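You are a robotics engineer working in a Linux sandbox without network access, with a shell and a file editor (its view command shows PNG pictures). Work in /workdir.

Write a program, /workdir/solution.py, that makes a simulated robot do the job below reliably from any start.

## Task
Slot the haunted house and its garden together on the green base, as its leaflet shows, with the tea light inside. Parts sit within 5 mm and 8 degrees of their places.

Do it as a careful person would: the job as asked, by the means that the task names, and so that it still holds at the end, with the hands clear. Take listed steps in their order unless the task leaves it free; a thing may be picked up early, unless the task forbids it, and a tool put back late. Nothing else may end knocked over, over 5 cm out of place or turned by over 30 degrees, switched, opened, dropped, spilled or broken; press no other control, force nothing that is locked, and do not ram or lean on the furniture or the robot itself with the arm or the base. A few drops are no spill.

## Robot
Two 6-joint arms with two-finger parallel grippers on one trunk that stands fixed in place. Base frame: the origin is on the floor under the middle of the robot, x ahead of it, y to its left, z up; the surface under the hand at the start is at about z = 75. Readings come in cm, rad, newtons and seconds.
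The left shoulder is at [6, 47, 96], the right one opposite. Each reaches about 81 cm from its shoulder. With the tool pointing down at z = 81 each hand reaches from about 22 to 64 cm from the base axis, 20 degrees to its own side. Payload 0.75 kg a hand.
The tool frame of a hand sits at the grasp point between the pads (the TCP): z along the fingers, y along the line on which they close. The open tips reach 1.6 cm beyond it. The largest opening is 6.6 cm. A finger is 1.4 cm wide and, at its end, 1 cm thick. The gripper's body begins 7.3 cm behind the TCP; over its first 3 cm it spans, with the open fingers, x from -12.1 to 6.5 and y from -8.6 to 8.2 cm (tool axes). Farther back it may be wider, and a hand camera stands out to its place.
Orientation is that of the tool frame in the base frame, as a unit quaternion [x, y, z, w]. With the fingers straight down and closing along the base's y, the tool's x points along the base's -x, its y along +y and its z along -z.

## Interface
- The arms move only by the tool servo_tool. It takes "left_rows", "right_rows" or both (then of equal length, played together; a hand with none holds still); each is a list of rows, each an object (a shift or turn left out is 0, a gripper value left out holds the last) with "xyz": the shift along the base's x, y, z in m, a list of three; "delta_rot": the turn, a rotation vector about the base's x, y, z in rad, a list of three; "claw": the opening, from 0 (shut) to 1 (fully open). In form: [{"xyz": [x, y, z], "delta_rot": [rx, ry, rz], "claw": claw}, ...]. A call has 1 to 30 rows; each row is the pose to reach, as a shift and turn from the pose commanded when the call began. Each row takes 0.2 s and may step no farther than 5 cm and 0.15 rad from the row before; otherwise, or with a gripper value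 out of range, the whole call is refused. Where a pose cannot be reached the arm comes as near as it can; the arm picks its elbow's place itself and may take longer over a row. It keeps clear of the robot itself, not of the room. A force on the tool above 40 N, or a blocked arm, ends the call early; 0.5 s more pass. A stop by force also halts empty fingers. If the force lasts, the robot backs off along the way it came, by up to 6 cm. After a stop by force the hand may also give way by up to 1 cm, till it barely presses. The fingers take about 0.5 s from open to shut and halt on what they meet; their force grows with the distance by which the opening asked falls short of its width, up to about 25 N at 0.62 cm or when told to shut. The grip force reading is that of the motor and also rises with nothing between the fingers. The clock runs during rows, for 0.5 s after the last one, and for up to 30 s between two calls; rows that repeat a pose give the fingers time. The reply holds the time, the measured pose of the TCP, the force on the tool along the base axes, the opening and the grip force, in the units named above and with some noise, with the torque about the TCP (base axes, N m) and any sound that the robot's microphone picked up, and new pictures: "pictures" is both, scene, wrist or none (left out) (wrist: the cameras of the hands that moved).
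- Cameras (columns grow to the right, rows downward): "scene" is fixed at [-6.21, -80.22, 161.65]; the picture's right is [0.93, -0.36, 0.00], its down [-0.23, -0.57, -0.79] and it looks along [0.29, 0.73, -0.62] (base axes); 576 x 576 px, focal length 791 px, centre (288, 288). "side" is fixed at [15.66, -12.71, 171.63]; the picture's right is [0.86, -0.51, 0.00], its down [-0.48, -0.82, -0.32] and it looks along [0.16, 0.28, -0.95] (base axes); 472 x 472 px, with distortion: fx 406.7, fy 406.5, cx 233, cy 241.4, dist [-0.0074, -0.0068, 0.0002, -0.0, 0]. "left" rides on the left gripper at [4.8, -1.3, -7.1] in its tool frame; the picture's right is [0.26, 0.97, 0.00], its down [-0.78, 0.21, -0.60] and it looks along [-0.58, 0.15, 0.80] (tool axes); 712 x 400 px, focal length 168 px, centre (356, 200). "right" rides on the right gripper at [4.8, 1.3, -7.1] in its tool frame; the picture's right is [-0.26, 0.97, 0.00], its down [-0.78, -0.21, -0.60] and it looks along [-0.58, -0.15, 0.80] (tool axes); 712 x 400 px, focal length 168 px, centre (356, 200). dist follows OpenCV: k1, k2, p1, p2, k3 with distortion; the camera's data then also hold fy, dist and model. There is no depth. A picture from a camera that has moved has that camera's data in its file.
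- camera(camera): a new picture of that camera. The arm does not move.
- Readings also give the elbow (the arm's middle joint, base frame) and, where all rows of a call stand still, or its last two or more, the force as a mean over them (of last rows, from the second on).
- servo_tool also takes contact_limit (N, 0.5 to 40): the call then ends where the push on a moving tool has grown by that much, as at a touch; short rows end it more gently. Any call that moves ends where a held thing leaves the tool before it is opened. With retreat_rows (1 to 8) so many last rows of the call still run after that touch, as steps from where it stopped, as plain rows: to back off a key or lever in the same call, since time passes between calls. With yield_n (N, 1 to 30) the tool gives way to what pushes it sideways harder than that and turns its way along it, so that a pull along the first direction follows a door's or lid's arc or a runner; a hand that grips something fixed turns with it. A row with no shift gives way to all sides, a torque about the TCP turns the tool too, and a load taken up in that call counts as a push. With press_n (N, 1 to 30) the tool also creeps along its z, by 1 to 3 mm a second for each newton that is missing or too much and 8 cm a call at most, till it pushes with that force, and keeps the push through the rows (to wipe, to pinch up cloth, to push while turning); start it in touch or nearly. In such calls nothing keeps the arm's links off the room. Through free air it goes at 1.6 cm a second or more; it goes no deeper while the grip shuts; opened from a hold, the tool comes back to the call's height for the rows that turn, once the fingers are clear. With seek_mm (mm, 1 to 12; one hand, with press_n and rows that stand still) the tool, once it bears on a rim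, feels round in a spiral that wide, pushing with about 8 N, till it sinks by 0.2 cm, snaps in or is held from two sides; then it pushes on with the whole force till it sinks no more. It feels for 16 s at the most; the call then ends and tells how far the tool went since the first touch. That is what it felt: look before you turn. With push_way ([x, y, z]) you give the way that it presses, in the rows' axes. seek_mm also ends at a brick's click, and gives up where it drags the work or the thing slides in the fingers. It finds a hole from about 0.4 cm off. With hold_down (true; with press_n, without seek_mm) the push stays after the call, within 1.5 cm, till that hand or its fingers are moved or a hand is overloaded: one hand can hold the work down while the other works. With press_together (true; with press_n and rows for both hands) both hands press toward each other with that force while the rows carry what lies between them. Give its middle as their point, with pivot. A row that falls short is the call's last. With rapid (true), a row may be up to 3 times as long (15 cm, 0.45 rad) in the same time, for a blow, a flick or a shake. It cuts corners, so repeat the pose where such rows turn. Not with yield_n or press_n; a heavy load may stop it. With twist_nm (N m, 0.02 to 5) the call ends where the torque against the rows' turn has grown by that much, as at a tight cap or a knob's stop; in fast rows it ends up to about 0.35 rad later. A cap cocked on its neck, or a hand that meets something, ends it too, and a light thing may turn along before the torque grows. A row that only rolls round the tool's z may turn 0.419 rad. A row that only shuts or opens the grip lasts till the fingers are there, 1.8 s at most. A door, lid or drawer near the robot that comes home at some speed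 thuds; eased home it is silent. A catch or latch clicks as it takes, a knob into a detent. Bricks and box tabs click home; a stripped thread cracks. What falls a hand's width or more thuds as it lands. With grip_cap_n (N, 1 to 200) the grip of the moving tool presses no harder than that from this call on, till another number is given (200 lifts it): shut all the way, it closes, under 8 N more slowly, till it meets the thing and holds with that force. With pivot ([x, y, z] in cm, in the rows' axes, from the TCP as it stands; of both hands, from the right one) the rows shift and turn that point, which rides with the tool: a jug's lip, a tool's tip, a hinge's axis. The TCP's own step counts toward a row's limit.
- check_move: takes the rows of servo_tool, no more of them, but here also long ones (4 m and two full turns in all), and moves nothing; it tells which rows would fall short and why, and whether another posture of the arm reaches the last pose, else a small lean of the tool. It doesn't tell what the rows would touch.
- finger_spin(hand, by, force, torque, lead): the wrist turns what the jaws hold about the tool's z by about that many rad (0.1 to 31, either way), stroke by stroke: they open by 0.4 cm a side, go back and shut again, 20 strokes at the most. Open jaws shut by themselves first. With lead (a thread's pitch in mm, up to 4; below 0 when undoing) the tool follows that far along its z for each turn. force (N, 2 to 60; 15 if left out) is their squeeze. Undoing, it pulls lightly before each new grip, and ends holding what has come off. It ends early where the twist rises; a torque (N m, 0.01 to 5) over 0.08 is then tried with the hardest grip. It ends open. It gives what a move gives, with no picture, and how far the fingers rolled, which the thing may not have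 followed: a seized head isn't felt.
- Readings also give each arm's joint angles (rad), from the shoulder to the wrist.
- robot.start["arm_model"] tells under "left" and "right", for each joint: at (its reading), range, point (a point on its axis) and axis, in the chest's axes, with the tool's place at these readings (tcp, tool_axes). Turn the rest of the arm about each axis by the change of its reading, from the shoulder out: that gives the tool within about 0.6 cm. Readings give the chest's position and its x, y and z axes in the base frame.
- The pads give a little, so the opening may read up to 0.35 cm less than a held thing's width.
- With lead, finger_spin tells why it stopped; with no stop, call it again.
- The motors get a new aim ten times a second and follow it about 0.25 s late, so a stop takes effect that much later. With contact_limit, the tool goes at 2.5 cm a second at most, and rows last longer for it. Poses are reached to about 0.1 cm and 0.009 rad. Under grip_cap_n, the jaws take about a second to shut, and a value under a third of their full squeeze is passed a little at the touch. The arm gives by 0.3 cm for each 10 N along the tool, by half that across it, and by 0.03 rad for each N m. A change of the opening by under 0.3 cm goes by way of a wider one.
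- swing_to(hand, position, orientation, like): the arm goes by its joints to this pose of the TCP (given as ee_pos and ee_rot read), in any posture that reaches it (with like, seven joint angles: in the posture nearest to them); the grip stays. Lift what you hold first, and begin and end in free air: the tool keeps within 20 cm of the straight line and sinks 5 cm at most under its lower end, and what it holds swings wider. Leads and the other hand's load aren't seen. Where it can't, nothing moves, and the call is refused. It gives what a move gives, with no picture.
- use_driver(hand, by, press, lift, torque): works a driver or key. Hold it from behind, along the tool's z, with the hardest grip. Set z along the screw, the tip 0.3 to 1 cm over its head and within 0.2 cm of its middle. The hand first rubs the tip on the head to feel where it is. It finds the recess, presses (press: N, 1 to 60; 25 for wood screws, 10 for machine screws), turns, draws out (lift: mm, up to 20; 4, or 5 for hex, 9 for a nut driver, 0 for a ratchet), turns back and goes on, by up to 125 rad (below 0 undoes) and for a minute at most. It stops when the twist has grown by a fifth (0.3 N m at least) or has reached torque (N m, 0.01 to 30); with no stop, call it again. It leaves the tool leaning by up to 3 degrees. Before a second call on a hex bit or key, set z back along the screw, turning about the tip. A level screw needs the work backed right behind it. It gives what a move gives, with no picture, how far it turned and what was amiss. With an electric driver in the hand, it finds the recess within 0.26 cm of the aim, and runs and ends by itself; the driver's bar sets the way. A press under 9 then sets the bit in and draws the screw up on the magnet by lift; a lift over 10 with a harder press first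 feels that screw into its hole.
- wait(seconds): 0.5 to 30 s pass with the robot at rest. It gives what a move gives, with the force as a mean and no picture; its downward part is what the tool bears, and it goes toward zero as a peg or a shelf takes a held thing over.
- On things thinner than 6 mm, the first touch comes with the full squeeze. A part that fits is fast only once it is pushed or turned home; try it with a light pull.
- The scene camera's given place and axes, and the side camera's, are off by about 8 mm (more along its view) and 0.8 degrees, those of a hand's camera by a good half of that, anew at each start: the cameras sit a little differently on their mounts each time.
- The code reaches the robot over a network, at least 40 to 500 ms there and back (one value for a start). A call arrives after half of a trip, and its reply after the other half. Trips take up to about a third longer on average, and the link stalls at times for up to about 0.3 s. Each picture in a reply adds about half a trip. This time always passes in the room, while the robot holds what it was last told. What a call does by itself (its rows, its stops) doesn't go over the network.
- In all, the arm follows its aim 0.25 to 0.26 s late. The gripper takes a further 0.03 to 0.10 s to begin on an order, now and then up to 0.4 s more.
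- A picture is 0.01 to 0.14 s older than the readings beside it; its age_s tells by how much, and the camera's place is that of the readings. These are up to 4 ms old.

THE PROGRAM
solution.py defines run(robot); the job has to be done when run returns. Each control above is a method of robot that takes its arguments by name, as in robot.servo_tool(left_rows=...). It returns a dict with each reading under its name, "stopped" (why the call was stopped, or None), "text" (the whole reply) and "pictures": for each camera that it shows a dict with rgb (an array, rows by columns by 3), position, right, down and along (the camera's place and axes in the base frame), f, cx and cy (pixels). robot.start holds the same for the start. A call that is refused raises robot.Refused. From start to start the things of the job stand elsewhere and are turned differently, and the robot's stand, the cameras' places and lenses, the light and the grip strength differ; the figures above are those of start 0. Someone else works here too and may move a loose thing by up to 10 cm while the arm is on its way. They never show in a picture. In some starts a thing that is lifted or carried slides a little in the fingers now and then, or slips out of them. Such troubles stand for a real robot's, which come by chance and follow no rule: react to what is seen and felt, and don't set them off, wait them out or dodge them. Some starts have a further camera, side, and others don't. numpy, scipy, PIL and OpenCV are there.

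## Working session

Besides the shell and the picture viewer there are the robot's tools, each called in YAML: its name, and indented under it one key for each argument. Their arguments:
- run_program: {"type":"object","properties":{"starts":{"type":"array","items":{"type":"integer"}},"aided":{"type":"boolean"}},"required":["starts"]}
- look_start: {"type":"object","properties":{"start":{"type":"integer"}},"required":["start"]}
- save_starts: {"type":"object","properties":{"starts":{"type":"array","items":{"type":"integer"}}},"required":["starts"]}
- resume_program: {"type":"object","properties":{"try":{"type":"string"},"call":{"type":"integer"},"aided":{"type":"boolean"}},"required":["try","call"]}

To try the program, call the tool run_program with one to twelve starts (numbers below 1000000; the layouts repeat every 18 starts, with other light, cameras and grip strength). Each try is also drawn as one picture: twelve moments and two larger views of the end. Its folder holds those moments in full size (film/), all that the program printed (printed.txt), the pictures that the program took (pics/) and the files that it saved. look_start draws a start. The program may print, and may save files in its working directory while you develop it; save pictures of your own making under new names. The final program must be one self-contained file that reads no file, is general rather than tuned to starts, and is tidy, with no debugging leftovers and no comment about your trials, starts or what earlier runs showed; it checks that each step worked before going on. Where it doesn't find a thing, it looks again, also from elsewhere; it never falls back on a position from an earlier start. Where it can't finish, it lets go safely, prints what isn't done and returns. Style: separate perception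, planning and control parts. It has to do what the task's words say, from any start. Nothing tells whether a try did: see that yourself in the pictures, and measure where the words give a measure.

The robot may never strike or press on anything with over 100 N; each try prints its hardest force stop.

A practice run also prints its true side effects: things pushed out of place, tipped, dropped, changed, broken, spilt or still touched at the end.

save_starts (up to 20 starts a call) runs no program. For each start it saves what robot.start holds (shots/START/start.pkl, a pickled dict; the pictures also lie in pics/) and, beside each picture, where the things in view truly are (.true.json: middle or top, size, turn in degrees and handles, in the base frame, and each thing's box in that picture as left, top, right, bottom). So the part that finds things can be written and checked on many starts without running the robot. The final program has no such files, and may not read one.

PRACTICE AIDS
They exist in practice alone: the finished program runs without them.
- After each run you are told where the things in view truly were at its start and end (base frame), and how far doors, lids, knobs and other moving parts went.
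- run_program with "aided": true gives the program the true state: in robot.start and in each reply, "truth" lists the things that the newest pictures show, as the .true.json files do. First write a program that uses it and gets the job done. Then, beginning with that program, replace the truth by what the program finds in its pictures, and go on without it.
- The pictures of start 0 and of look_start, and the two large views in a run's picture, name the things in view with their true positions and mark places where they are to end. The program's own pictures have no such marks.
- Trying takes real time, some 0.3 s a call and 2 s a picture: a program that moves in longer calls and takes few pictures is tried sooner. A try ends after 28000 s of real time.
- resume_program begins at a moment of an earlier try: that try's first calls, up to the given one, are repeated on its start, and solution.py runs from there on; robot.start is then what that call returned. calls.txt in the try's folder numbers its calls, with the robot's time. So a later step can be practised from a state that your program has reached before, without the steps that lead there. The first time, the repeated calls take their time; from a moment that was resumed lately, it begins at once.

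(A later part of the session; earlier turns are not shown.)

```bash
cd /workdir; ls; ls dev dev/src; wc -l dev/src/*; ls runs | tail -30
```

```text
dev
pics
runs
shots
solution.py
start0
dev:
a.png
an2.pkl
an2.py
an3.py
an4.pkl
an4.py
an5.py
b.png
b1.py
b2.py
b3.py
b4.py
ba0.pkl
ba0.py
bak
build.py
c.png
d1.py
d2.py
devblock.py
e1.py
e2.py
e3.py
e4.py
e5.py
e6.py
e7.py
ed.py
eng.py
f1.py
fake.py
fb.py
fb2.py
fb3.py
fb_a.pkl
fb_b.pkl
fing.py
geo.py
hooks.py
hull.py
i1.py
i2.pkl
i2.py
i3.py
i4.py
j1.py
j2.pkl
j2.py
j3.py
j4.py
k1.py
lawn0.py
leaf.py
lf.py
lib0.py
lk.py
m0.png
m1.png
model.pkl
mont.py
o1.txt
o2.txt
p1.py
p2.py
p3.py
p4.py
q1.py
q2.py
q3.py
q4.py
q5.py
rect0.py
rect1.py
rect2.py
s1.py
show.py
src
t1.py
t10.py
t11.py
t12.py
t13.py
t14.py
t15.py
t2.py
t3.py
t4.py
t5.py
t6.py
t7.py
t8.py
t9.py
truth.py
w6.pkl
x1.py
x2.py

dev/src:
m0_geometry.py
m1_models.py
m2_perception.py
m3_planning.py
m4_control.py
m5_job.py
   186 dev/src/m0_geometry.py
   437 dev/src/m1_models.py
   685 dev/src/m2_perception.py
   535 dev/src/m3_planning.py
   181 dev/src/m4_control.py
   532 dev/src/m5_job.py
  2556 total
014_start42
015_start39
015_start40
015_start41
015_start44
015_start45
015_start46
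015_start47
015_start49
015_start50
015_start53
015_start55
015_start60
016_start36
016_start38
016_start43
016_start48
016_start51
016_start52
016_start54
016_start56
016_start62
016_start63
016_start68
016_start78
017_start68
018_start68
019_start52
020_start52
021_start52
```

```bash
cd /workdir; cat dev/src/m0*.py dev/src/m1*.py
```

```text
"""Builds the haunted house kit on its green base, in the order of the leaflet.

The file has five parts: geometry, the models of kit and hands, perception, planning and control,
followed by the job that ties them together. Lengths are in cm, poses are 4 x 4 matrices and a
twist is a shift followed by a rotation vector.
"""

import contextlib
import copy
import functools
import itertools
from dataclasses import dataclass, replace

import cv2
import numpy as np
from scipy.ndimage import gaussian_filter, gaussian_filter1d
from scipy.optimize import linprog
from scipy.spatial import cKDTree
from scipy.spatial.transform import Rotation
from scipy.special import ndtr

# ==================================================================================================
# Geometry
# ==================================================================================================

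UP = np.array([0.0, 0.0, 1.0])
CROSS = np.cross(np.eye(3), np.eye(3)[:, None]).reshape(3, 9)


def pose(x=0.0, y=0.0, z=0.0, yaw=0.0, pitch=0.0, roll=0.0):
    """A pose from a position and turns about z, the new y and the new x, in degrees."""
    result = np.eye(4)
    result[:3, 3] = x, y, z
    if yaw or pitch or roll:
        result[:3, :3] = Rotation.from_euler("ZYX", [yaw, pitch, roll], degrees=True).as_matrix()
    return result


def from_twist(twist):
    result = np.eye(4)
    result[:3, :3] = cv2.Rodrigues(np.array(twist[3:], float))[0]
    result[:3, 3] = twist[:3]
    return result


def to_twist(motion):
    return np.r_[motion[:3, 3], Rotation.from_matrix(motion[:3, :3]).as_rotvec()]


def inverse(frame):
    result = np.eye(4)
    result[:3, :3] = frame[:3, :3].T
    result[:3, 3] = -frame[:3, :3].T @ frame[:3, 3]
    return result


def apply(frame, points):
    return np.asarray(points) @ frame[:3, :3].T + frame[:3, 3]


def moved(frame, shift):
    """The pose shifted along the base's axes."""
    result = frame.copy()
    result[:3, 3] += shift
    return result


def skew(vectors):
    """The matrices of the cross product with these vectors."""
    return (vectors @ CROSS).reshape(*np.shape(vectors), 3)


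def adjoint(frame):
    """Carries a twist from the frame's own axes and origin to those of its parent."""
    turn = frame[:3, :3]
    return np.block([[turn, skew(frame[:3, 3]) @ turn], [np.zeros((3, 3)), turn]])


def unit(vectors):
    return vectors / (np.linalg.norm(vectors, axis=-1, keepdims=True) + 1e-12)


def angle_between(first, second):
    """In degrees."""
    return float(np.degrees(np.arccos(np.clip(unit(first) @ unit(second), -1, 1))))


def spread(shift, turn):
    """The six deviations of a pose, from shifts in cm and turns in degrees (one or three each)."""
    return np.r_[np.broadcast_to(shift, 3), np.radians(np.broadcast_to(turn, 3))]


class Solid:
    """A rigid piece made of flat faces, each (corners, material, layer).

    Corners run counterclockwise as seen from outside. A higher layer is painted over a lower one.
    """

    def __init__(self, faces, convex=False):
        loops = [np.asarray(face[0], float) for face in faces]
        self.convex = convex
        self.corners = np.concatenate(loops)
        self.first = np.cumsum([0] + [len(loop) for loop in loops])
        self.material = np.array([face[1] for face in faces])
        self.layer = np.array([face[2] for face in faces])
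        self.centre = np.array([loop.mean(0) for loop in loops])
        self.normal = unit(np.array([np.cross(loop, np.roll(loop, -1, 0)).sum(0) for loop in loops]))
        self.offset = (self.normal * self.centre).sum(1)
        self._sample_edges(loops)

    def _sample_edges(self, loops, pitch=0.25):
        points, steps, owners = [], [], []
        for index, loop in enumerate(loops):
            for start, end in zip(loop, np.roll(loop, -1, 0)):
                count = max(1, round(np.linalg.norm(end - start) / pitch))
                points.append(start + np.outer((np.arange(count) + 0.5) / count, end - start))
                steps.append(np.tile((end - start) / count, (count, 1)))
                owners.append(np.full(count, index))
        self.edge_point, self.edge_step = np.concatenate(points), np.concatenate(steps)
        self.edge_face = np.concatenate(owners)

    def surface(self, pitch, margin=0.0):
        """Points spread over the faces, with the index of the face that shows at each."""
        points, owners = [np.zeros((0, 3))], [np.zeros(0, int)]
        for index, normal in enumerate(self.normal):
            loop = self.corners[self.first[index]:self.first[index + 1]]
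            along = unit(loop[1] - loop[0])
            axes = np.array([along, np.cross(normal, along)])
            flat = ((loop - self.centre[index]) @ axes.T).astype(np.float32)
            grid = [np.arange(np.ceil(low / pitch), high / pitch) * pitch
                    for low, high in zip(flat.min(0), flat.max(0))]
            inside = [spot for spot in itertools.product(*grid)
                      if cv2.pointPolygonTest(flat, tuple(map(float, spot)), True) >= margin]
            if inside:
                points.append(self.centre[index] + np.array(inside) @ axes)
                owners.append(np.full(len(inside), index))
        points, owners = np.concatenate(points), np.concatenate(owners)
        for index in np.flatnonzero(self.layer == DECAL_LAYER):
            loop = self.corners[self.first[index]:self.first[index + 1]]
            inward = np.cross(self.normal[index], np.roll(loop, -1, 0) - loop)
            within = (((points[:, None] - loop) * inward).sum(2) > 0).all(1)
            owners[within & (np.abs(points @ self.normal[index] - self.offset[index]) < 0.01)] = index
        return points, owners

    def distance(self, points):
        """A lower bound of the distance to a convex solid; negative inside it."""
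        return (self.normal @ points.T - self.offset[:, None]).max(0)


SIDE_LAYER, CAP_LAYER, DECAL_LAYER = range(3)


def loft(rings, material, caps=None, decals=(), frame=np.eye(4), convex=True):
    """The solid through loops of equal length that run counterclockwise about its direction."""
    rings = [apply(frame, ring) for ring in rings]
    faces = [([low[k - 1], low[k], high[k], high[k - 1]], material, SIDE_LAYER)
             for low, high in zip(rings, rings[1:]) for k in range(len(low))]
    caps = material if caps is None else caps
    faces += [(rings[0][::-1], caps, CAP_LAYER), (rings[-1], caps, CAP_LAYER)]
    faces += [(apply(frame, loop), paint, DECAL_LAYER) for loop, paint in decals]
    return Solid(faces, convex)


def level(outline, z):
    return np.c_[np.asarray(outline, float), np.full(len(outline), z)]


def rectangle(x0, x1, y0, y1):
    x0, x1 = sorted((x0, x1))
    y0, y1 = sorted((y0, y1))
    return np.array([(x0, y0), (x1, y0), (x1, y1), (x0, y1)], float)


def arc(x, y, radius, start=0.0, end=360.0, count=16):
    angles = np.radians(np.linspace(start, end, count, endpoint=end - start < 360))
    return np.c_[x + radius * np.cos(angles), y + radius * np.sin(angles)]


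def box(x0, x1, y0, y1, z0, z1, material, frame=np.eye(4)):
    return loft([level(rectangle(x0, x1, y0, y1), z) for z in (z0, z1)], material, frame=frame)


def lathe(profile, material, count=16):
    """The solid of revolution about z through (radius, height) pairs."""
    swell = 1 / np.cos(np.pi / count / 1.5)
    return loft([level(arc(0, 0, swell * radius, count=count), z) for radius, z in profile], material)


# ==================================================================================================
# Models of the kit and of the hands
# ==================================================================================================

TABLE_Z = 75.0
SIDES = ("left", "right")

# OPEN stands for whatever the models don't cover, HIDDEN for the robot's own bulk.
(OPEN, HIDDEN, FINGER, GREEN, SAND, SLOT, BURNT, RECESS, PINE, OAK, DOWEL, PURPLE, YELLOW, MOON, ORANGE,
 BARK, BLACK, GREY, WHITE, SLATE, FLAME, STEM, PAPER) = range(23)
COLOURS = np.array([
    (170, 165, 160), (70, 64, 58), (80, 72, 64), (150, 175, 96), (235, 212, 160), (42, 32, 22),
    (95, 65, 45), (84, 63, 49), (235, 192, 140), (190, 150, 102), (160, 128, 90), (145, 86, 134),
    (260, 196, 82), (290, 250, 112), (240, 122, 55), (145, 97, 63), (75, 62, 55), (152, 140, 130),
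    (255, 235, 216), (70, 62, 58), (300, 240, 150), (120, 115, 45), (270, 250, 232)], np.float32)

PLY = 0.3
BOARD = 1.5
TAB_DEPTH = 1.0
MOUTH = 0.57
PLATE_AXES = np.array([[0, 0, 1, 0], [1, 0, 0, 0], [0, 1, 0, 0], [0, 0, 0, 1]], float)


@dataclass
class Hold:
    """A place on a part for the finger tips, what they span there and how much it is shunned."""

    y: float
    z: float
    width: float = PLY
    cost: float = 0.0


@dataclass
class Shape:
    """What a thing looks like and how it may be held.

    A plate stands in its own y-z plane with its shoulders at z = 0. `pinches` are the holds for
    fingers that close along x, and `waists` those on the edges of a plate that has fallen flat.
    `foot` is the half width and the lowest z of what goes into a slot. `rests` are the ways in which
    it may lie on a level surface, as the turn about its y in degrees.
    """

    solids: list
    kind: str = "fixture"
    pinches: tuple = ()
    waists: tuple = ()
    foot: tuple = (0.0, 0.0)
    rests: tuple = (0,)

    @property
    def round(self):
        return self.kind in ("light", "pumpkin")

    def __post_init__(self):
        self.corners = np.concatenate([solid.corners for solid in self.solids])
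        self.centre = (self.corners.min(0) + self.corners.max(0)) / 2
        points = np.concatenate([solid.edge_point for solid in self.solids] +
                                [solid.surface(0.5)[0] for solid in self.solids] + [self.corners])
        self.points = points[np.unique(np.round(points / 0.3), axis=0, return_index=True)[1]]
        self.radius = np.linalg.norm(self.corners - self.centre, axis=1).max()

    def skin(self):
        """Samples of the surface as rows of point, normal, material and area; rare colours count more."""
        pitch, rows = self.radius / (5 if self.round else 11), []
        for solid in self.solids:
            points, faces = solid.surface(pitch, 0.02)
            rows.append(np.c_[points, solid.normal[faces], solid.material[faces],
                              np.full(len(faces), pitch ** 2)])
        rows = np.concatenate(rows)
        for material in np.unique(rows[:, 6]):
            rows[rows[:, 6] == material, 7] /= max(np.mean(rows[:, 6] == material), 0.03) ** 0.35
        return rows[rows[:, 6] != OPEN]


def resting(shape, tip, yaw=0.0):
    """The pose of a shape, tipped over by so many degrees, with its centre over the origin."""
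    turn = pose(yaw=yaw, pitch=tip)
    x, y, _ = apply(turn, shape.centre)
    return moved(turn, [-x, -y, -apply(turn, shape.corners)[:, 2].min()])


def mirrored(*pieces):
    """The whole outline from the pieces of its right half, which run from bottom to top."""
    half = np.concatenate([np.asarray(piece, float).reshape(-1, 2) for piece in pieces])
    return np.r_[half, (half * [-1, 1])[::-1][half[::-1, 0] > 1e-6]]


def tab(half_width, middle=0.0):
    """The outline of a chamfered tab; of one in the middle, only the right half."""
    right = np.array([(half_width - 0.15, -TAB_DEPTH), (half_width, -0.75), (half_width, 0)])
    return np.r_[right[::-1] * [-1, 1], right] + [middle, 0] if middle else right


def window(middle, half_width, bottom, top):
    return np.r_[[(middle - half_width, bottom), (middle + half_width, bottom)],
                 arc(middle, top - half_width, half_width, 0, 180, 7)]


def plywood(outline, paint, decals=(), frame=np.eye(4)):
    """A plate cut from plywood, painted alike on both faces and burnt at the edges."""
    both = [(level(loop, PLY / 2), colour) for loop, colour in decals]
    both += [(level(loop, -PLY / 2)[::-1], colour) for loop, colour in decals]
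    return loft([level(outline, z) for z in (-PLY / 2, PLY / 2)], BURNT, paint, both,
                frame @ PLATE_AXES, convex=False)


def plate(outline, paint, decals, pinches, waists=()):
    """A flat part, with the (y, z) of its pinches, the best first, and the (z, width) of its waists."""
    lowest = outline[:, 1].min()
    foot = np.abs(outline[outline[:, 1] < lowest + 0.5, 0]).max(), lowest
    return Shape([plywood(outline, paint, decals)], "plate",
                 tuple(Hold(y, z, PLY, 0.7 * rank) for rank, (y, z) in enumerate(pinches)),
                 tuple(Hold(0, z, width) for z, width in waists), foot, (90, 0))


def plates():
    """The flat parts of the kit."""
    gable = [(5.2, 0), (5.2, 6.2), (4.42, 6.83), (4.19, 6.3), (4.19, 3.1), (3.81, 3.1), (3.81, 6.3),
             (3.58, 6.85), (3.58, 7.51), (0, 10.4)]
    gable_pinches = ((0, 8.2), (1.6, 7.2), (-1.6, 7.2))
    pickets = [[(y + 0.35, 2.1), (y + 0.35, 2.55), (y, 3.0), (y - 0.35, 2.55), (y - 0.35, 2.1)]
               for y in (3.85, 2.75, 1.65, 0.55)]
    both = (-1, 1)
    return {
        "rear wall": plate(
            mirrored(tab(2.2), gable), PURPLE,
            [(window(1.72 * s, 0.82, 2.58, 5.4), YELLOW) for s in both],
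            gable_pinches),
        "door wall": plate(
            mirrored(tab(0.8, 2.4), gable), PURPLE,
            [(window(2.52 * s, 0.62, 2.16, 4.62), YELLOW) for s in both] +
            [(window(0, 1.12, 0.04, 4.05), ORANGE), (arc(0, 7.0, 1.12), YELLOW)],
            gable_pinches),
        "side wall": plate(
            mirrored([(2.78, 0), (3.01, 0.55), (3.01, 3.1), (3.39, 3.1), (3.39, 0.55), (3.62, 0),
                      (4.4, 0), (4.4, 6.6)]), PURPLE,
            [(window(1.1 * s, 0.68, 2.17, 5.05), YELLOW) for s in both], ((0, 4.7),)),
        "fence": plate(
            mirrored(tab(2.8), [(4.2, 0)], *pickets), WHITE,
            [(rectangle(1.1 * k - 0.2, 1.1 * k + 0.2, 0.75, 1.6), OPEN) for k in range(-3, 4)],
            ((0, 1.2), (2.2, 1.7), (-2.2, 1.7))),
        "moon": plate(
            mirrored(tab(1.0), [(1.5, 0), (0.38, 0.8)], arc(0, 8.8, 2.31, -80.5, 90, 14)), MOON,
            [(mirrored([(1.48, 0), (0.38, 0.8)]), BLACK), (rectangle(-0.38, 0.38, 0.8, 6.5), BLACK)],
            ((0, 8.6),), ((8.8, 4.6), (5.2, 0.76), (3.2, 0.76))),
        "forked tree": plate(
            mirrored(tab(1.2), [(1.7, 0), (0.85, 0.8), (0.8, 4.42), (2.0, 6.3), (3.05, 7.25),
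                                (2.8, 7.6), (2.1, 7.0), (2.03, 8.25), (2.8, 9.25), (2.55, 9.5),
                                (1.97, 8.95), (1.87, 9.8), (1.32, 9.8), (1.6, 6.85), (0.45, 5.15),
                                (0.19, 4.8), (0.19, 2.2)]), BARK, [],
            ((0, 3.4), (1.75, 6.3), (-1.75, 6.3)), ((3.5, 1.6), (2.2, 1.65))),
        "tall tree": plate(
            mirrored([(0.19, 2.2), (0.19, 0.55), (0.42, 0), (1.7, 0), (0.84, 0.85), (0.7, 5.58),
                      (2.45, 6.7), (2.9, 8.8), (2.38, 8.92), (2.03, 7.05), (0.52, 6.08),
                      (0.1, 10.8)]), BARK, [],
            ((0, 7.4), (0, 9.0), (2.2, 6.8), (-2.2, 6.8)), ((4.6, 1.45), (3.3, 1.55))),
        "ghost": plate(
            mirrored(tab(1.4), [(2.0, 0), (1.6, 2.22), (2.2, 3.2)], arc(0, 4.2, 1.41, -23, 90, 7)),
            WHITE, [(arc(0, 3.5, 0.3, count=8), BLACK)] +
            [(arc(0.5 * s, 4.45, 0.24, count=8), BLACK) for s in both], ((0, 3.6),), ((4.3, 2.8), (2.1, 3.3))),
        "gate": plate(
            mirrored(tab(1.64), [(2.2, 0)], arc(0, 2.4, 2.21, 0, 90, 7)), ORANGE,
            [(rectangle(0.7 * k - 0.12, 0.7 * k + 0.12, 0.6, top), BLACK)
             for k, top in zip(range(-2, 3), (3.15, 3.65, 3.8, 3.65, 3.15))],
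            ((0, 2.9), (0, 3.3)), ((2.0, 4.4),)),
        "gravestone": plate(
            mirrored(tab(0.8), [(1.4, 0)], arc(0, 2.4, 1.41, 0, 90, 6)), GREY,
            [(rectangle(-0.15, 0.15, 1.15, 3.0), BLACK), (rectangle(-0.7, 0.7, 2.15, 2.45), BLACK)],
            ((0, 2.0),), ((2.0, 2.8),)),
        "bat": plate(
            mirrored([(0.19, 0.78), (0.19, 0.35), (0.38, 0), (0.62, 0), (0.68, 1.3), (1.3, 1.68),
                      (1.9, 1.45), (2.25, 2.0), (2.9, 2.02), (2.45, 3.27), (1.5, 3.0), (0.6, 2.48),
                      (0.5, 3.2), (0.2, 2.8)]), BLACK, [],
            ((0, 2.05), (1.25, 1.6), (-1.25, 1.6)), ((0.75, 1.3),)),
    }


RIDGE = 0.386
CREST = 1.8
EAVES = 4.89


def roof():
    """Two slabs, a keel and a notched crest. The ridge runs along y, with the origin under it."""
    slabs = [loft([level([(0, 0), (6.05, -EAVES), (6.24, -4.656), (0, RIDGE)], z) for z in (-4.6, 4.6)],
                  SLATE, BURNT, frame=pose(yaw=yaw) @ PLATE_AXES) for yaw in (90, -90)]
    keel = loft([level(rectangle(-0.85, 0.85, -y, y), z) for y, z in ((2.4, -1.75), (2.95, -0.7))], DOWEL)
    crest = plywood(mirrored([(3.2, -0.1), (3.2, CREST), (0.42, CREST), (0.19, CREST - 0.55),
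                              (0.19, CREST - 1.0)]), ORANGE, frame=pose(z=RIDGE))
    return Shape(slabs + [keel, crest], "roof", (Hold(0, RIDGE + 0.35),))


def tea_light():
    """Where the fingers find no room beside its body, they take it by its plastic flame."""
    return Shape([lathe([(1.88, 0), (1.88, 1.68)], WHITE, 24),
                  lathe([(0.25, 1.95), (0.42, 2.55), (0.3, 3.15), (0.06, 3.8)], FLAME, 8)],
                 "light", (Hold(0, 1.3, 3.8), Hold(0, 1.6, 3.8, 1.0), Hold(0, 2.65, 0.8, 2.5)), rests=(0, 90, 132))


PEG = 0.8


def pumpkin():
    """The origin is where the peg leaves the body."""
    return Shape([lathe([(0.5, 0), (1.15, 0.3), (1.38, 0.95), (1.32, 1.5), (1.02, 2.05)], ORANGE),
                  lathe([(0.16, -PEG), (0.29, -0.6), (0.29, 0.02)], DOWEL, 8),
                  lathe([(0.2, 2.03), (0.17, 2.8)], STEM, 8)],
                 "pumpkin", (Hold(0, 1.1, 2.76),), foot=(0.29, -PEG), rests=(0, 48, 110))


def board(half_x, half_y, paint, sides, decals):
    """A slab with its origin in the middle of its top."""
    outline = rectangle(-half_x, half_x, -half_y, half_y)
    return Shape([loft([level(outline, z) for z in (-BOARD, 0)], sides, paint,
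                       [(level(loop, 0), colour) for loop, colour in decals])])


def slot_marks(slots, width):
    """The dark openings of slots, each given as (x, y, half the length of the tab that it takes)."""
    lip = width / 2 - 0.12
    return [(rectangle(x - width / 2, x + width / 2, y - half - lip, y + half + lip), SLOT)
            for x, y, half in slots]


SLOTS = {
    "base": ((6.4, -10.3, 1.0), (6.2, 0, 2.2), (4.3, 10, 1.2), (1.0, -10.3, 1.4), (-0.2, 2.4, 0.8),
             (-0.2, -2.4, 0.8), (-2.8, 10, 0.8), (-7.4, 7.8, 2.8), (-7.4, -7.8, 2.8), (-7.4, 0, 1.64)),
    "wall rack": ((10.5, 0, 2.2), (6.3, 2.4, 0.8), (6.3, -2.4, 0.8), (2.1, 0, 4.4), (-2.1, 0, 4.4),
                  (-6.3, 0, 2.8), (-10.5, 0, 2.8)),
    "garden rack": ((8.8, 0, 1.0), (4.6, 4.2, 1.2), (4.6, -4.4, 1.7), (0.4, 4.2, 1.64), (0.4, -4.0, 1.4),
                    (-3.8, 4.2, 0.8), (-3.8, -3.8, 0.68)),
}
HOLES = {"base": ((-3.9, 4.2), (-3.9, -5.2)), "wall rack": (), "garden rack": ((-8.6, 3.0), (-8.6, -3.0))}
RECESS_DEPTH = 0.4
LEAFLET_LEAN = 31.0


def fixtures():
    holes = {name: [(arc(x, y, 0.46 if name == "base" else 0.34, count=10), SLOT) for x, y in spots]
             for name, spots in HOLES.items()}
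    path = [([(-8.95, -1.9), (-0.33, -0.97), (-0.33, 0.97), (-8.95, 1.9)], SAND)]
    recess = [(arc(3, 0, 2.03, count=24), RECESS)]
    return {
        "base": board(8.97, 13.47, GREEN, SLOT,
                      path + recess + holes["base"] + slot_marks(SLOTS["base"], MOUTH)),
        "wall rack": board(12.55, 6.0, OAK, DOWEL, slot_marks(SLOTS["wall rack"], 0.36)),
        "garden rack": board(10.8, 8.0, PINE, DOWEL,
                             holes["garden rack"] + slot_marks(SLOTS["garden rack"], 0.36)),
        "leaflet": Shape([box(0, 0.3, -21.4, 21.4, 0, 31.2, PAPER, pose(pitch=LEAFLET_LEAN))]),
    }


def kit():
    """The shape of every thing by its name."""
    shapes = {**fixtures(), **plates(), "roof": roof(), "tea light": tea_light(), "pumpkin": pumpkin()}
    for name in ("side wall", "fence", "pumpkin"):
        shapes["first " + name] = shapes["second " + name] = shapes.pop(name)
    return shapes


SHAPES = kit()


def tipped(frame):
    """Whether a part in this pose has fallen over."""
    return angle_between(frame[:3, 2], UP) > 45


def edgewise(name, grip):
    """Whether a grip, the tool's pose in a part's frame, is one on the edges of a plate."""
    return SHAPES[name].kind == "plate" and abs(grip[1, 1]) > 0.7


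# The rack in which each plate comes, and its place there.
RACKED = {
    "rear wall": ("wall rack", pose(10.5, 0)),
    "door wall": ("wall rack", pose(6.3, 0)),
    "first side wall": ("wall rack", pose(2.1, 0, -TAB_DEPTH)),
    "second side wall": ("wall rack", pose(-2.1, 0, -TAB_DEPTH)),
    "first fence": ("wall rack", pose(-6.3, 0)),
    "second fence": ("wall rack", pose(-10.5, 0)),
    "moon": ("garden rack", pose(8.8, 0)),
    "forked tree": ("garden rack", pose(4.6, 4.2)),
    "tall tree": ("garden rack", pose(4.6, -4.4, -TAB_DEPTH)),
    "gate": ("garden rack", pose(0.4, 4.2)),
    "ghost": ("garden rack", pose(0.4, -4.0)),
    "gravestone": ("garden rack", pose(-3.8, 4.2)),
    "bat": ("garden rack", pose(-3.8, -3.8, -0.9)),
}

# The steps of the leaflet: each part with its place on the base, whose x points to its rear.
STEPS = {
    "tea light": pose(3, 0, -RECESS_DEPTH),
    "door wall": pose(-0.2, 0),
    "rear wall": pose(6.2, 0),
    "first side wall": pose(3, -4, yaw=90),
    "second side wall": pose(3, 4, yaw=90),
    "roof": pose(3, 0, 10.4, yaw=90),
    "bat": pose(3, 0, 10.4 + RIDGE + CREST - 1.78),
    "forked tree": pose(4.3, 10),
    "tall tree": pose(4.3, 10, yaw=90),
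    "gravestone": pose(-2.8, 10),
    "ghost": pose(1.0, -10.3),
    "moon": pose(6.4, -10.3),
    "first pumpkin": pose(-3.9, 4.2),
    "second pumpkin": pose(-3.9, -5.2),
    "gate": pose(-7.4, 0),
    "first fence": pose(-7.4, -7.8),
    "second fence": pose(-7.4, 7.8),
}

# The parts that are set on another part, and those that have to wait for another one.
SUPPORT = {"bat": "roof", "tall tree": "forked tree"}
NEEDS = {**dict(zip(list(STEPS)[1:7], STEPS)), **SUPPORT}

# The heights over its place at which a part enters what guides it, if not the length of a tab.
ENTRIES = {"tea light": (RECESS_DEPTH,), "first side wall": (6.85, 3.75), "second side wall": (6.85, 3.75),
           "roof": (1.8,), "bat": (1.78,), "tall tree": (5.3, 2.95),
           "first pumpkin": (PEG,), "second pumpkin": (PEG,)}

# The hand, in its tool frame. A finger is given by rows of z, its two x and its inner and outer y.
MAX_GAP = 6.6
TIP = np.array([0.35, 0.0, 1.63])
FINGER_TIP = ((-1.5, -1.233, 1.47, 0.3, 1.5), (1.63, -0.138, 0.837, 0.0, 0.194))
FINGER_NECK = ((-5.5, -2.8, 3.3, 0.1, 2.75), (-1.5, -1.28, 1.55, 0.25, 1.56))
FINGER_ROOT = ((-7.3, -2.4, 2.6, 0.2, 2.9), (-5.5, -2.8, 3.3, 0.1, 2.75))


def finger(rows, sign, material):
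    return loft([level(rectangle(x0, x1, sign * y0, sign * y1), z) for z, x0, x1, y0, y1 in rows], material)


FINGERS = {sign: (finger(FINGER_TIP, sign, FINGER), finger(FINGER_NECK, sign, HIDDEN),
                  finger(FINGER_ROOT, sign, HIDDEN)) for sign in (-1, 1)}
PALM = (box(-3.6, 3.6, -8.4, 8.4, -10.9, -7.3, HIDDEN),
        box(-12.1, -3.6, -4.5, 4.5, -15.0, -9.5, HIDDEN),
        box(-3.6, 3.6, -3.6, 3.6, -23.0, -10.9, HIDDEN))
CAMERA_HOUSING = {"left": box(3.0, 6.5, -3.2, 0.2, -9.8, -6.9, HIDDEN),
                  "right": box(3.0, 6.5, -0.2, 3.2, -9.8, -6.9, HIDDEN)}
CAMERA_MOUNT = {"left": from_twist([4.8, -1.3, -7.1, -0.5440, -0.4188, 1.2640]),
                "right": from_twist([4.8, 1.3, -7.1, -0.4489, -0.5823, 1.7595])}
FOREARM = box(-3.5, 3.5, -3.5, 3.5, -3.0, 33.0, HIDDEN)
STAND = box(-20.0, 17.7, -62.0, 62.0, 60.0, 83.7, OPEN)
ARM_FOOT = (lathe([(10.0, -13.0), (10.0, -7.6), (5.3, -3.4)], HIDDEN), lathe([(5.5, -8.0), (5.0, 4.0)], HIDDEN))


def finger_solids(gap):
    """The pieces of both fingers with their poses in the tool frame."""
    return [(solid, pose(y=sign * gap / 2)) for sign in (-1, 1) for solid in FINGERS[sign]]


def hand_solids(side, gap):
    return finger_solids(gap) + [(solid, np.eye(4)) for solid in (*PALM, CAMERA_HOUSING[side])]


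class Chain:
    """The kinematics of one arm, whose last three axes meet in the wrist."""

    JOINTS = [0, 1, 3, 4, 5, 6]

    def __init__(self, model, chest):
        self.home = np.array(model["at"])[self.JOINTS]
        self.limits = np.array(model["range"])[self.JOINTS]
        self.point = np.array(model["point"])[self.JOINTS] + chest
        self.axis = unit(np.array(model["axis"])[self.JOINTS])
        self.tool = pose(*(np.array(model["tcp"]) + chest))
        self.tool[:3, :3] = Rotation.from_matrix(np.array(model["tool_axes"]).T).as_matrix()
        self.shoulder, self.elbow, self.wrist = self.point[[1, 2, 4]]

    def links(self, joints):
        """How far each link has moved from its pose in the model."""
        motion, result = np.eye(4), []
        for axis, point, angle in zip(self.axis, self.point, joints - self.home):
            turn = from_twist(np.r_[0, 0, 0, axis * angle])
            turn[:3, 3] = point - turn[:3, :3] @ point
            motion = motion @ turn
            result.append(motion)
        return result

    def forward(self, joints):
        return self.links(joints)[-1] @ self.tool

    def twists(self, joints):
        """The twist of the tool, about the base's origin, for a turn of each joint."""
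        links = np.array(self.links(joints))
        axes = np.einsum("jab,jb->ja", links[:, :3, :3], self.axis)
        points = np.einsum("jab,jb->ja", links[:, :3, :3], self.point) + links[:, :3, 3]
        return np.r_[np.cross(points, axes).T, axes.T]

    def swung(self, joints, height):
        """The joints after the shoulder alone has raised the tool by this height."""
        shoulder = self.twists(joints)[:, 1]
        rise = (shoulder[:3] + np.cross(shoulder[3:], self.forward(joints)[:3, 3]))[2]
        return joints + np.eye(6)[1] * height / rise

    def forearm(self, joints):
        """A frame at the elbow whose z points to the wrist."""
        along = unit(self.wrist - self.elbow)
        frame = pose(*self.elbow)
        frame[:3, :3] = np.c_[self.axis[2], np.cross(along, self.axis[2]), along]
        return self.links(joints)[2] @ frame

    def _turn_onto(self, joint, start, end):
        axis = self.axis[joint]
        return np.arctan2(axis @ skew(start) @ end, start @ end - (axis @ start) * (axis @ end))

    def _turn(self, joint, angle):
        return cv2.Rodrigues(self.axis[joint] * angle)[0]

    def _wrapped(self, joint, change):
        return (self.home[joint] + change + np.pi) % (2 * np.pi) - np.pi

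    def solve(self, tool):
        """The joints for a tool pose, elbow up and wrist bent down; None where it is too far."""
        motion = tool @ inverse(self.tool)
        reach = apply(motion, self.wrist) - self.shoulder
        upper, lower = self.elbow - self.shoulder, self.wrist - self.elbow
        cosine = (reach @ reach - upper @ upper - lower @ lower) / (
            2 * np.linalg.norm(upper) * np.linalg.norm(lower))
        if abs(cosine) >= 1:
            return None
        waist = self._turn_onto(0, skew(self.axis[1]) @ UP, reach)
        elbow = np.arccos(cosine) - self._turn_onto(2, upper, lower)
        turn = self._turn(0, waist)
        lift = self._turn_onto(1, upper + self._turn(2, elbow) @ lower, turn.T @ reach)
        rest = (turn @ self._turn(1, lift) @ self._turn(2, elbow)).T @ motion[:3, :3]
        aim = rest @ self.axis[5]
        pitch = np.arccos(np.clip(aim @ self.axis[3], -1, 1)) - self.home[4]
        roll = self._turn_onto(3, self._turn(4, pitch) @ self.axis[5], aim)
        rest = (self._turn(3, roll) @ self._turn(4, pitch)).T @ rest
        spin = self._turn_onto(5, self.axis[4], rest @ self.axis[4])
        changes = waist, lift, elbow, roll, pitch, spin
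        return np.array([self._wrapped(joint, change) for joint, change in enumerate(changes)])
```

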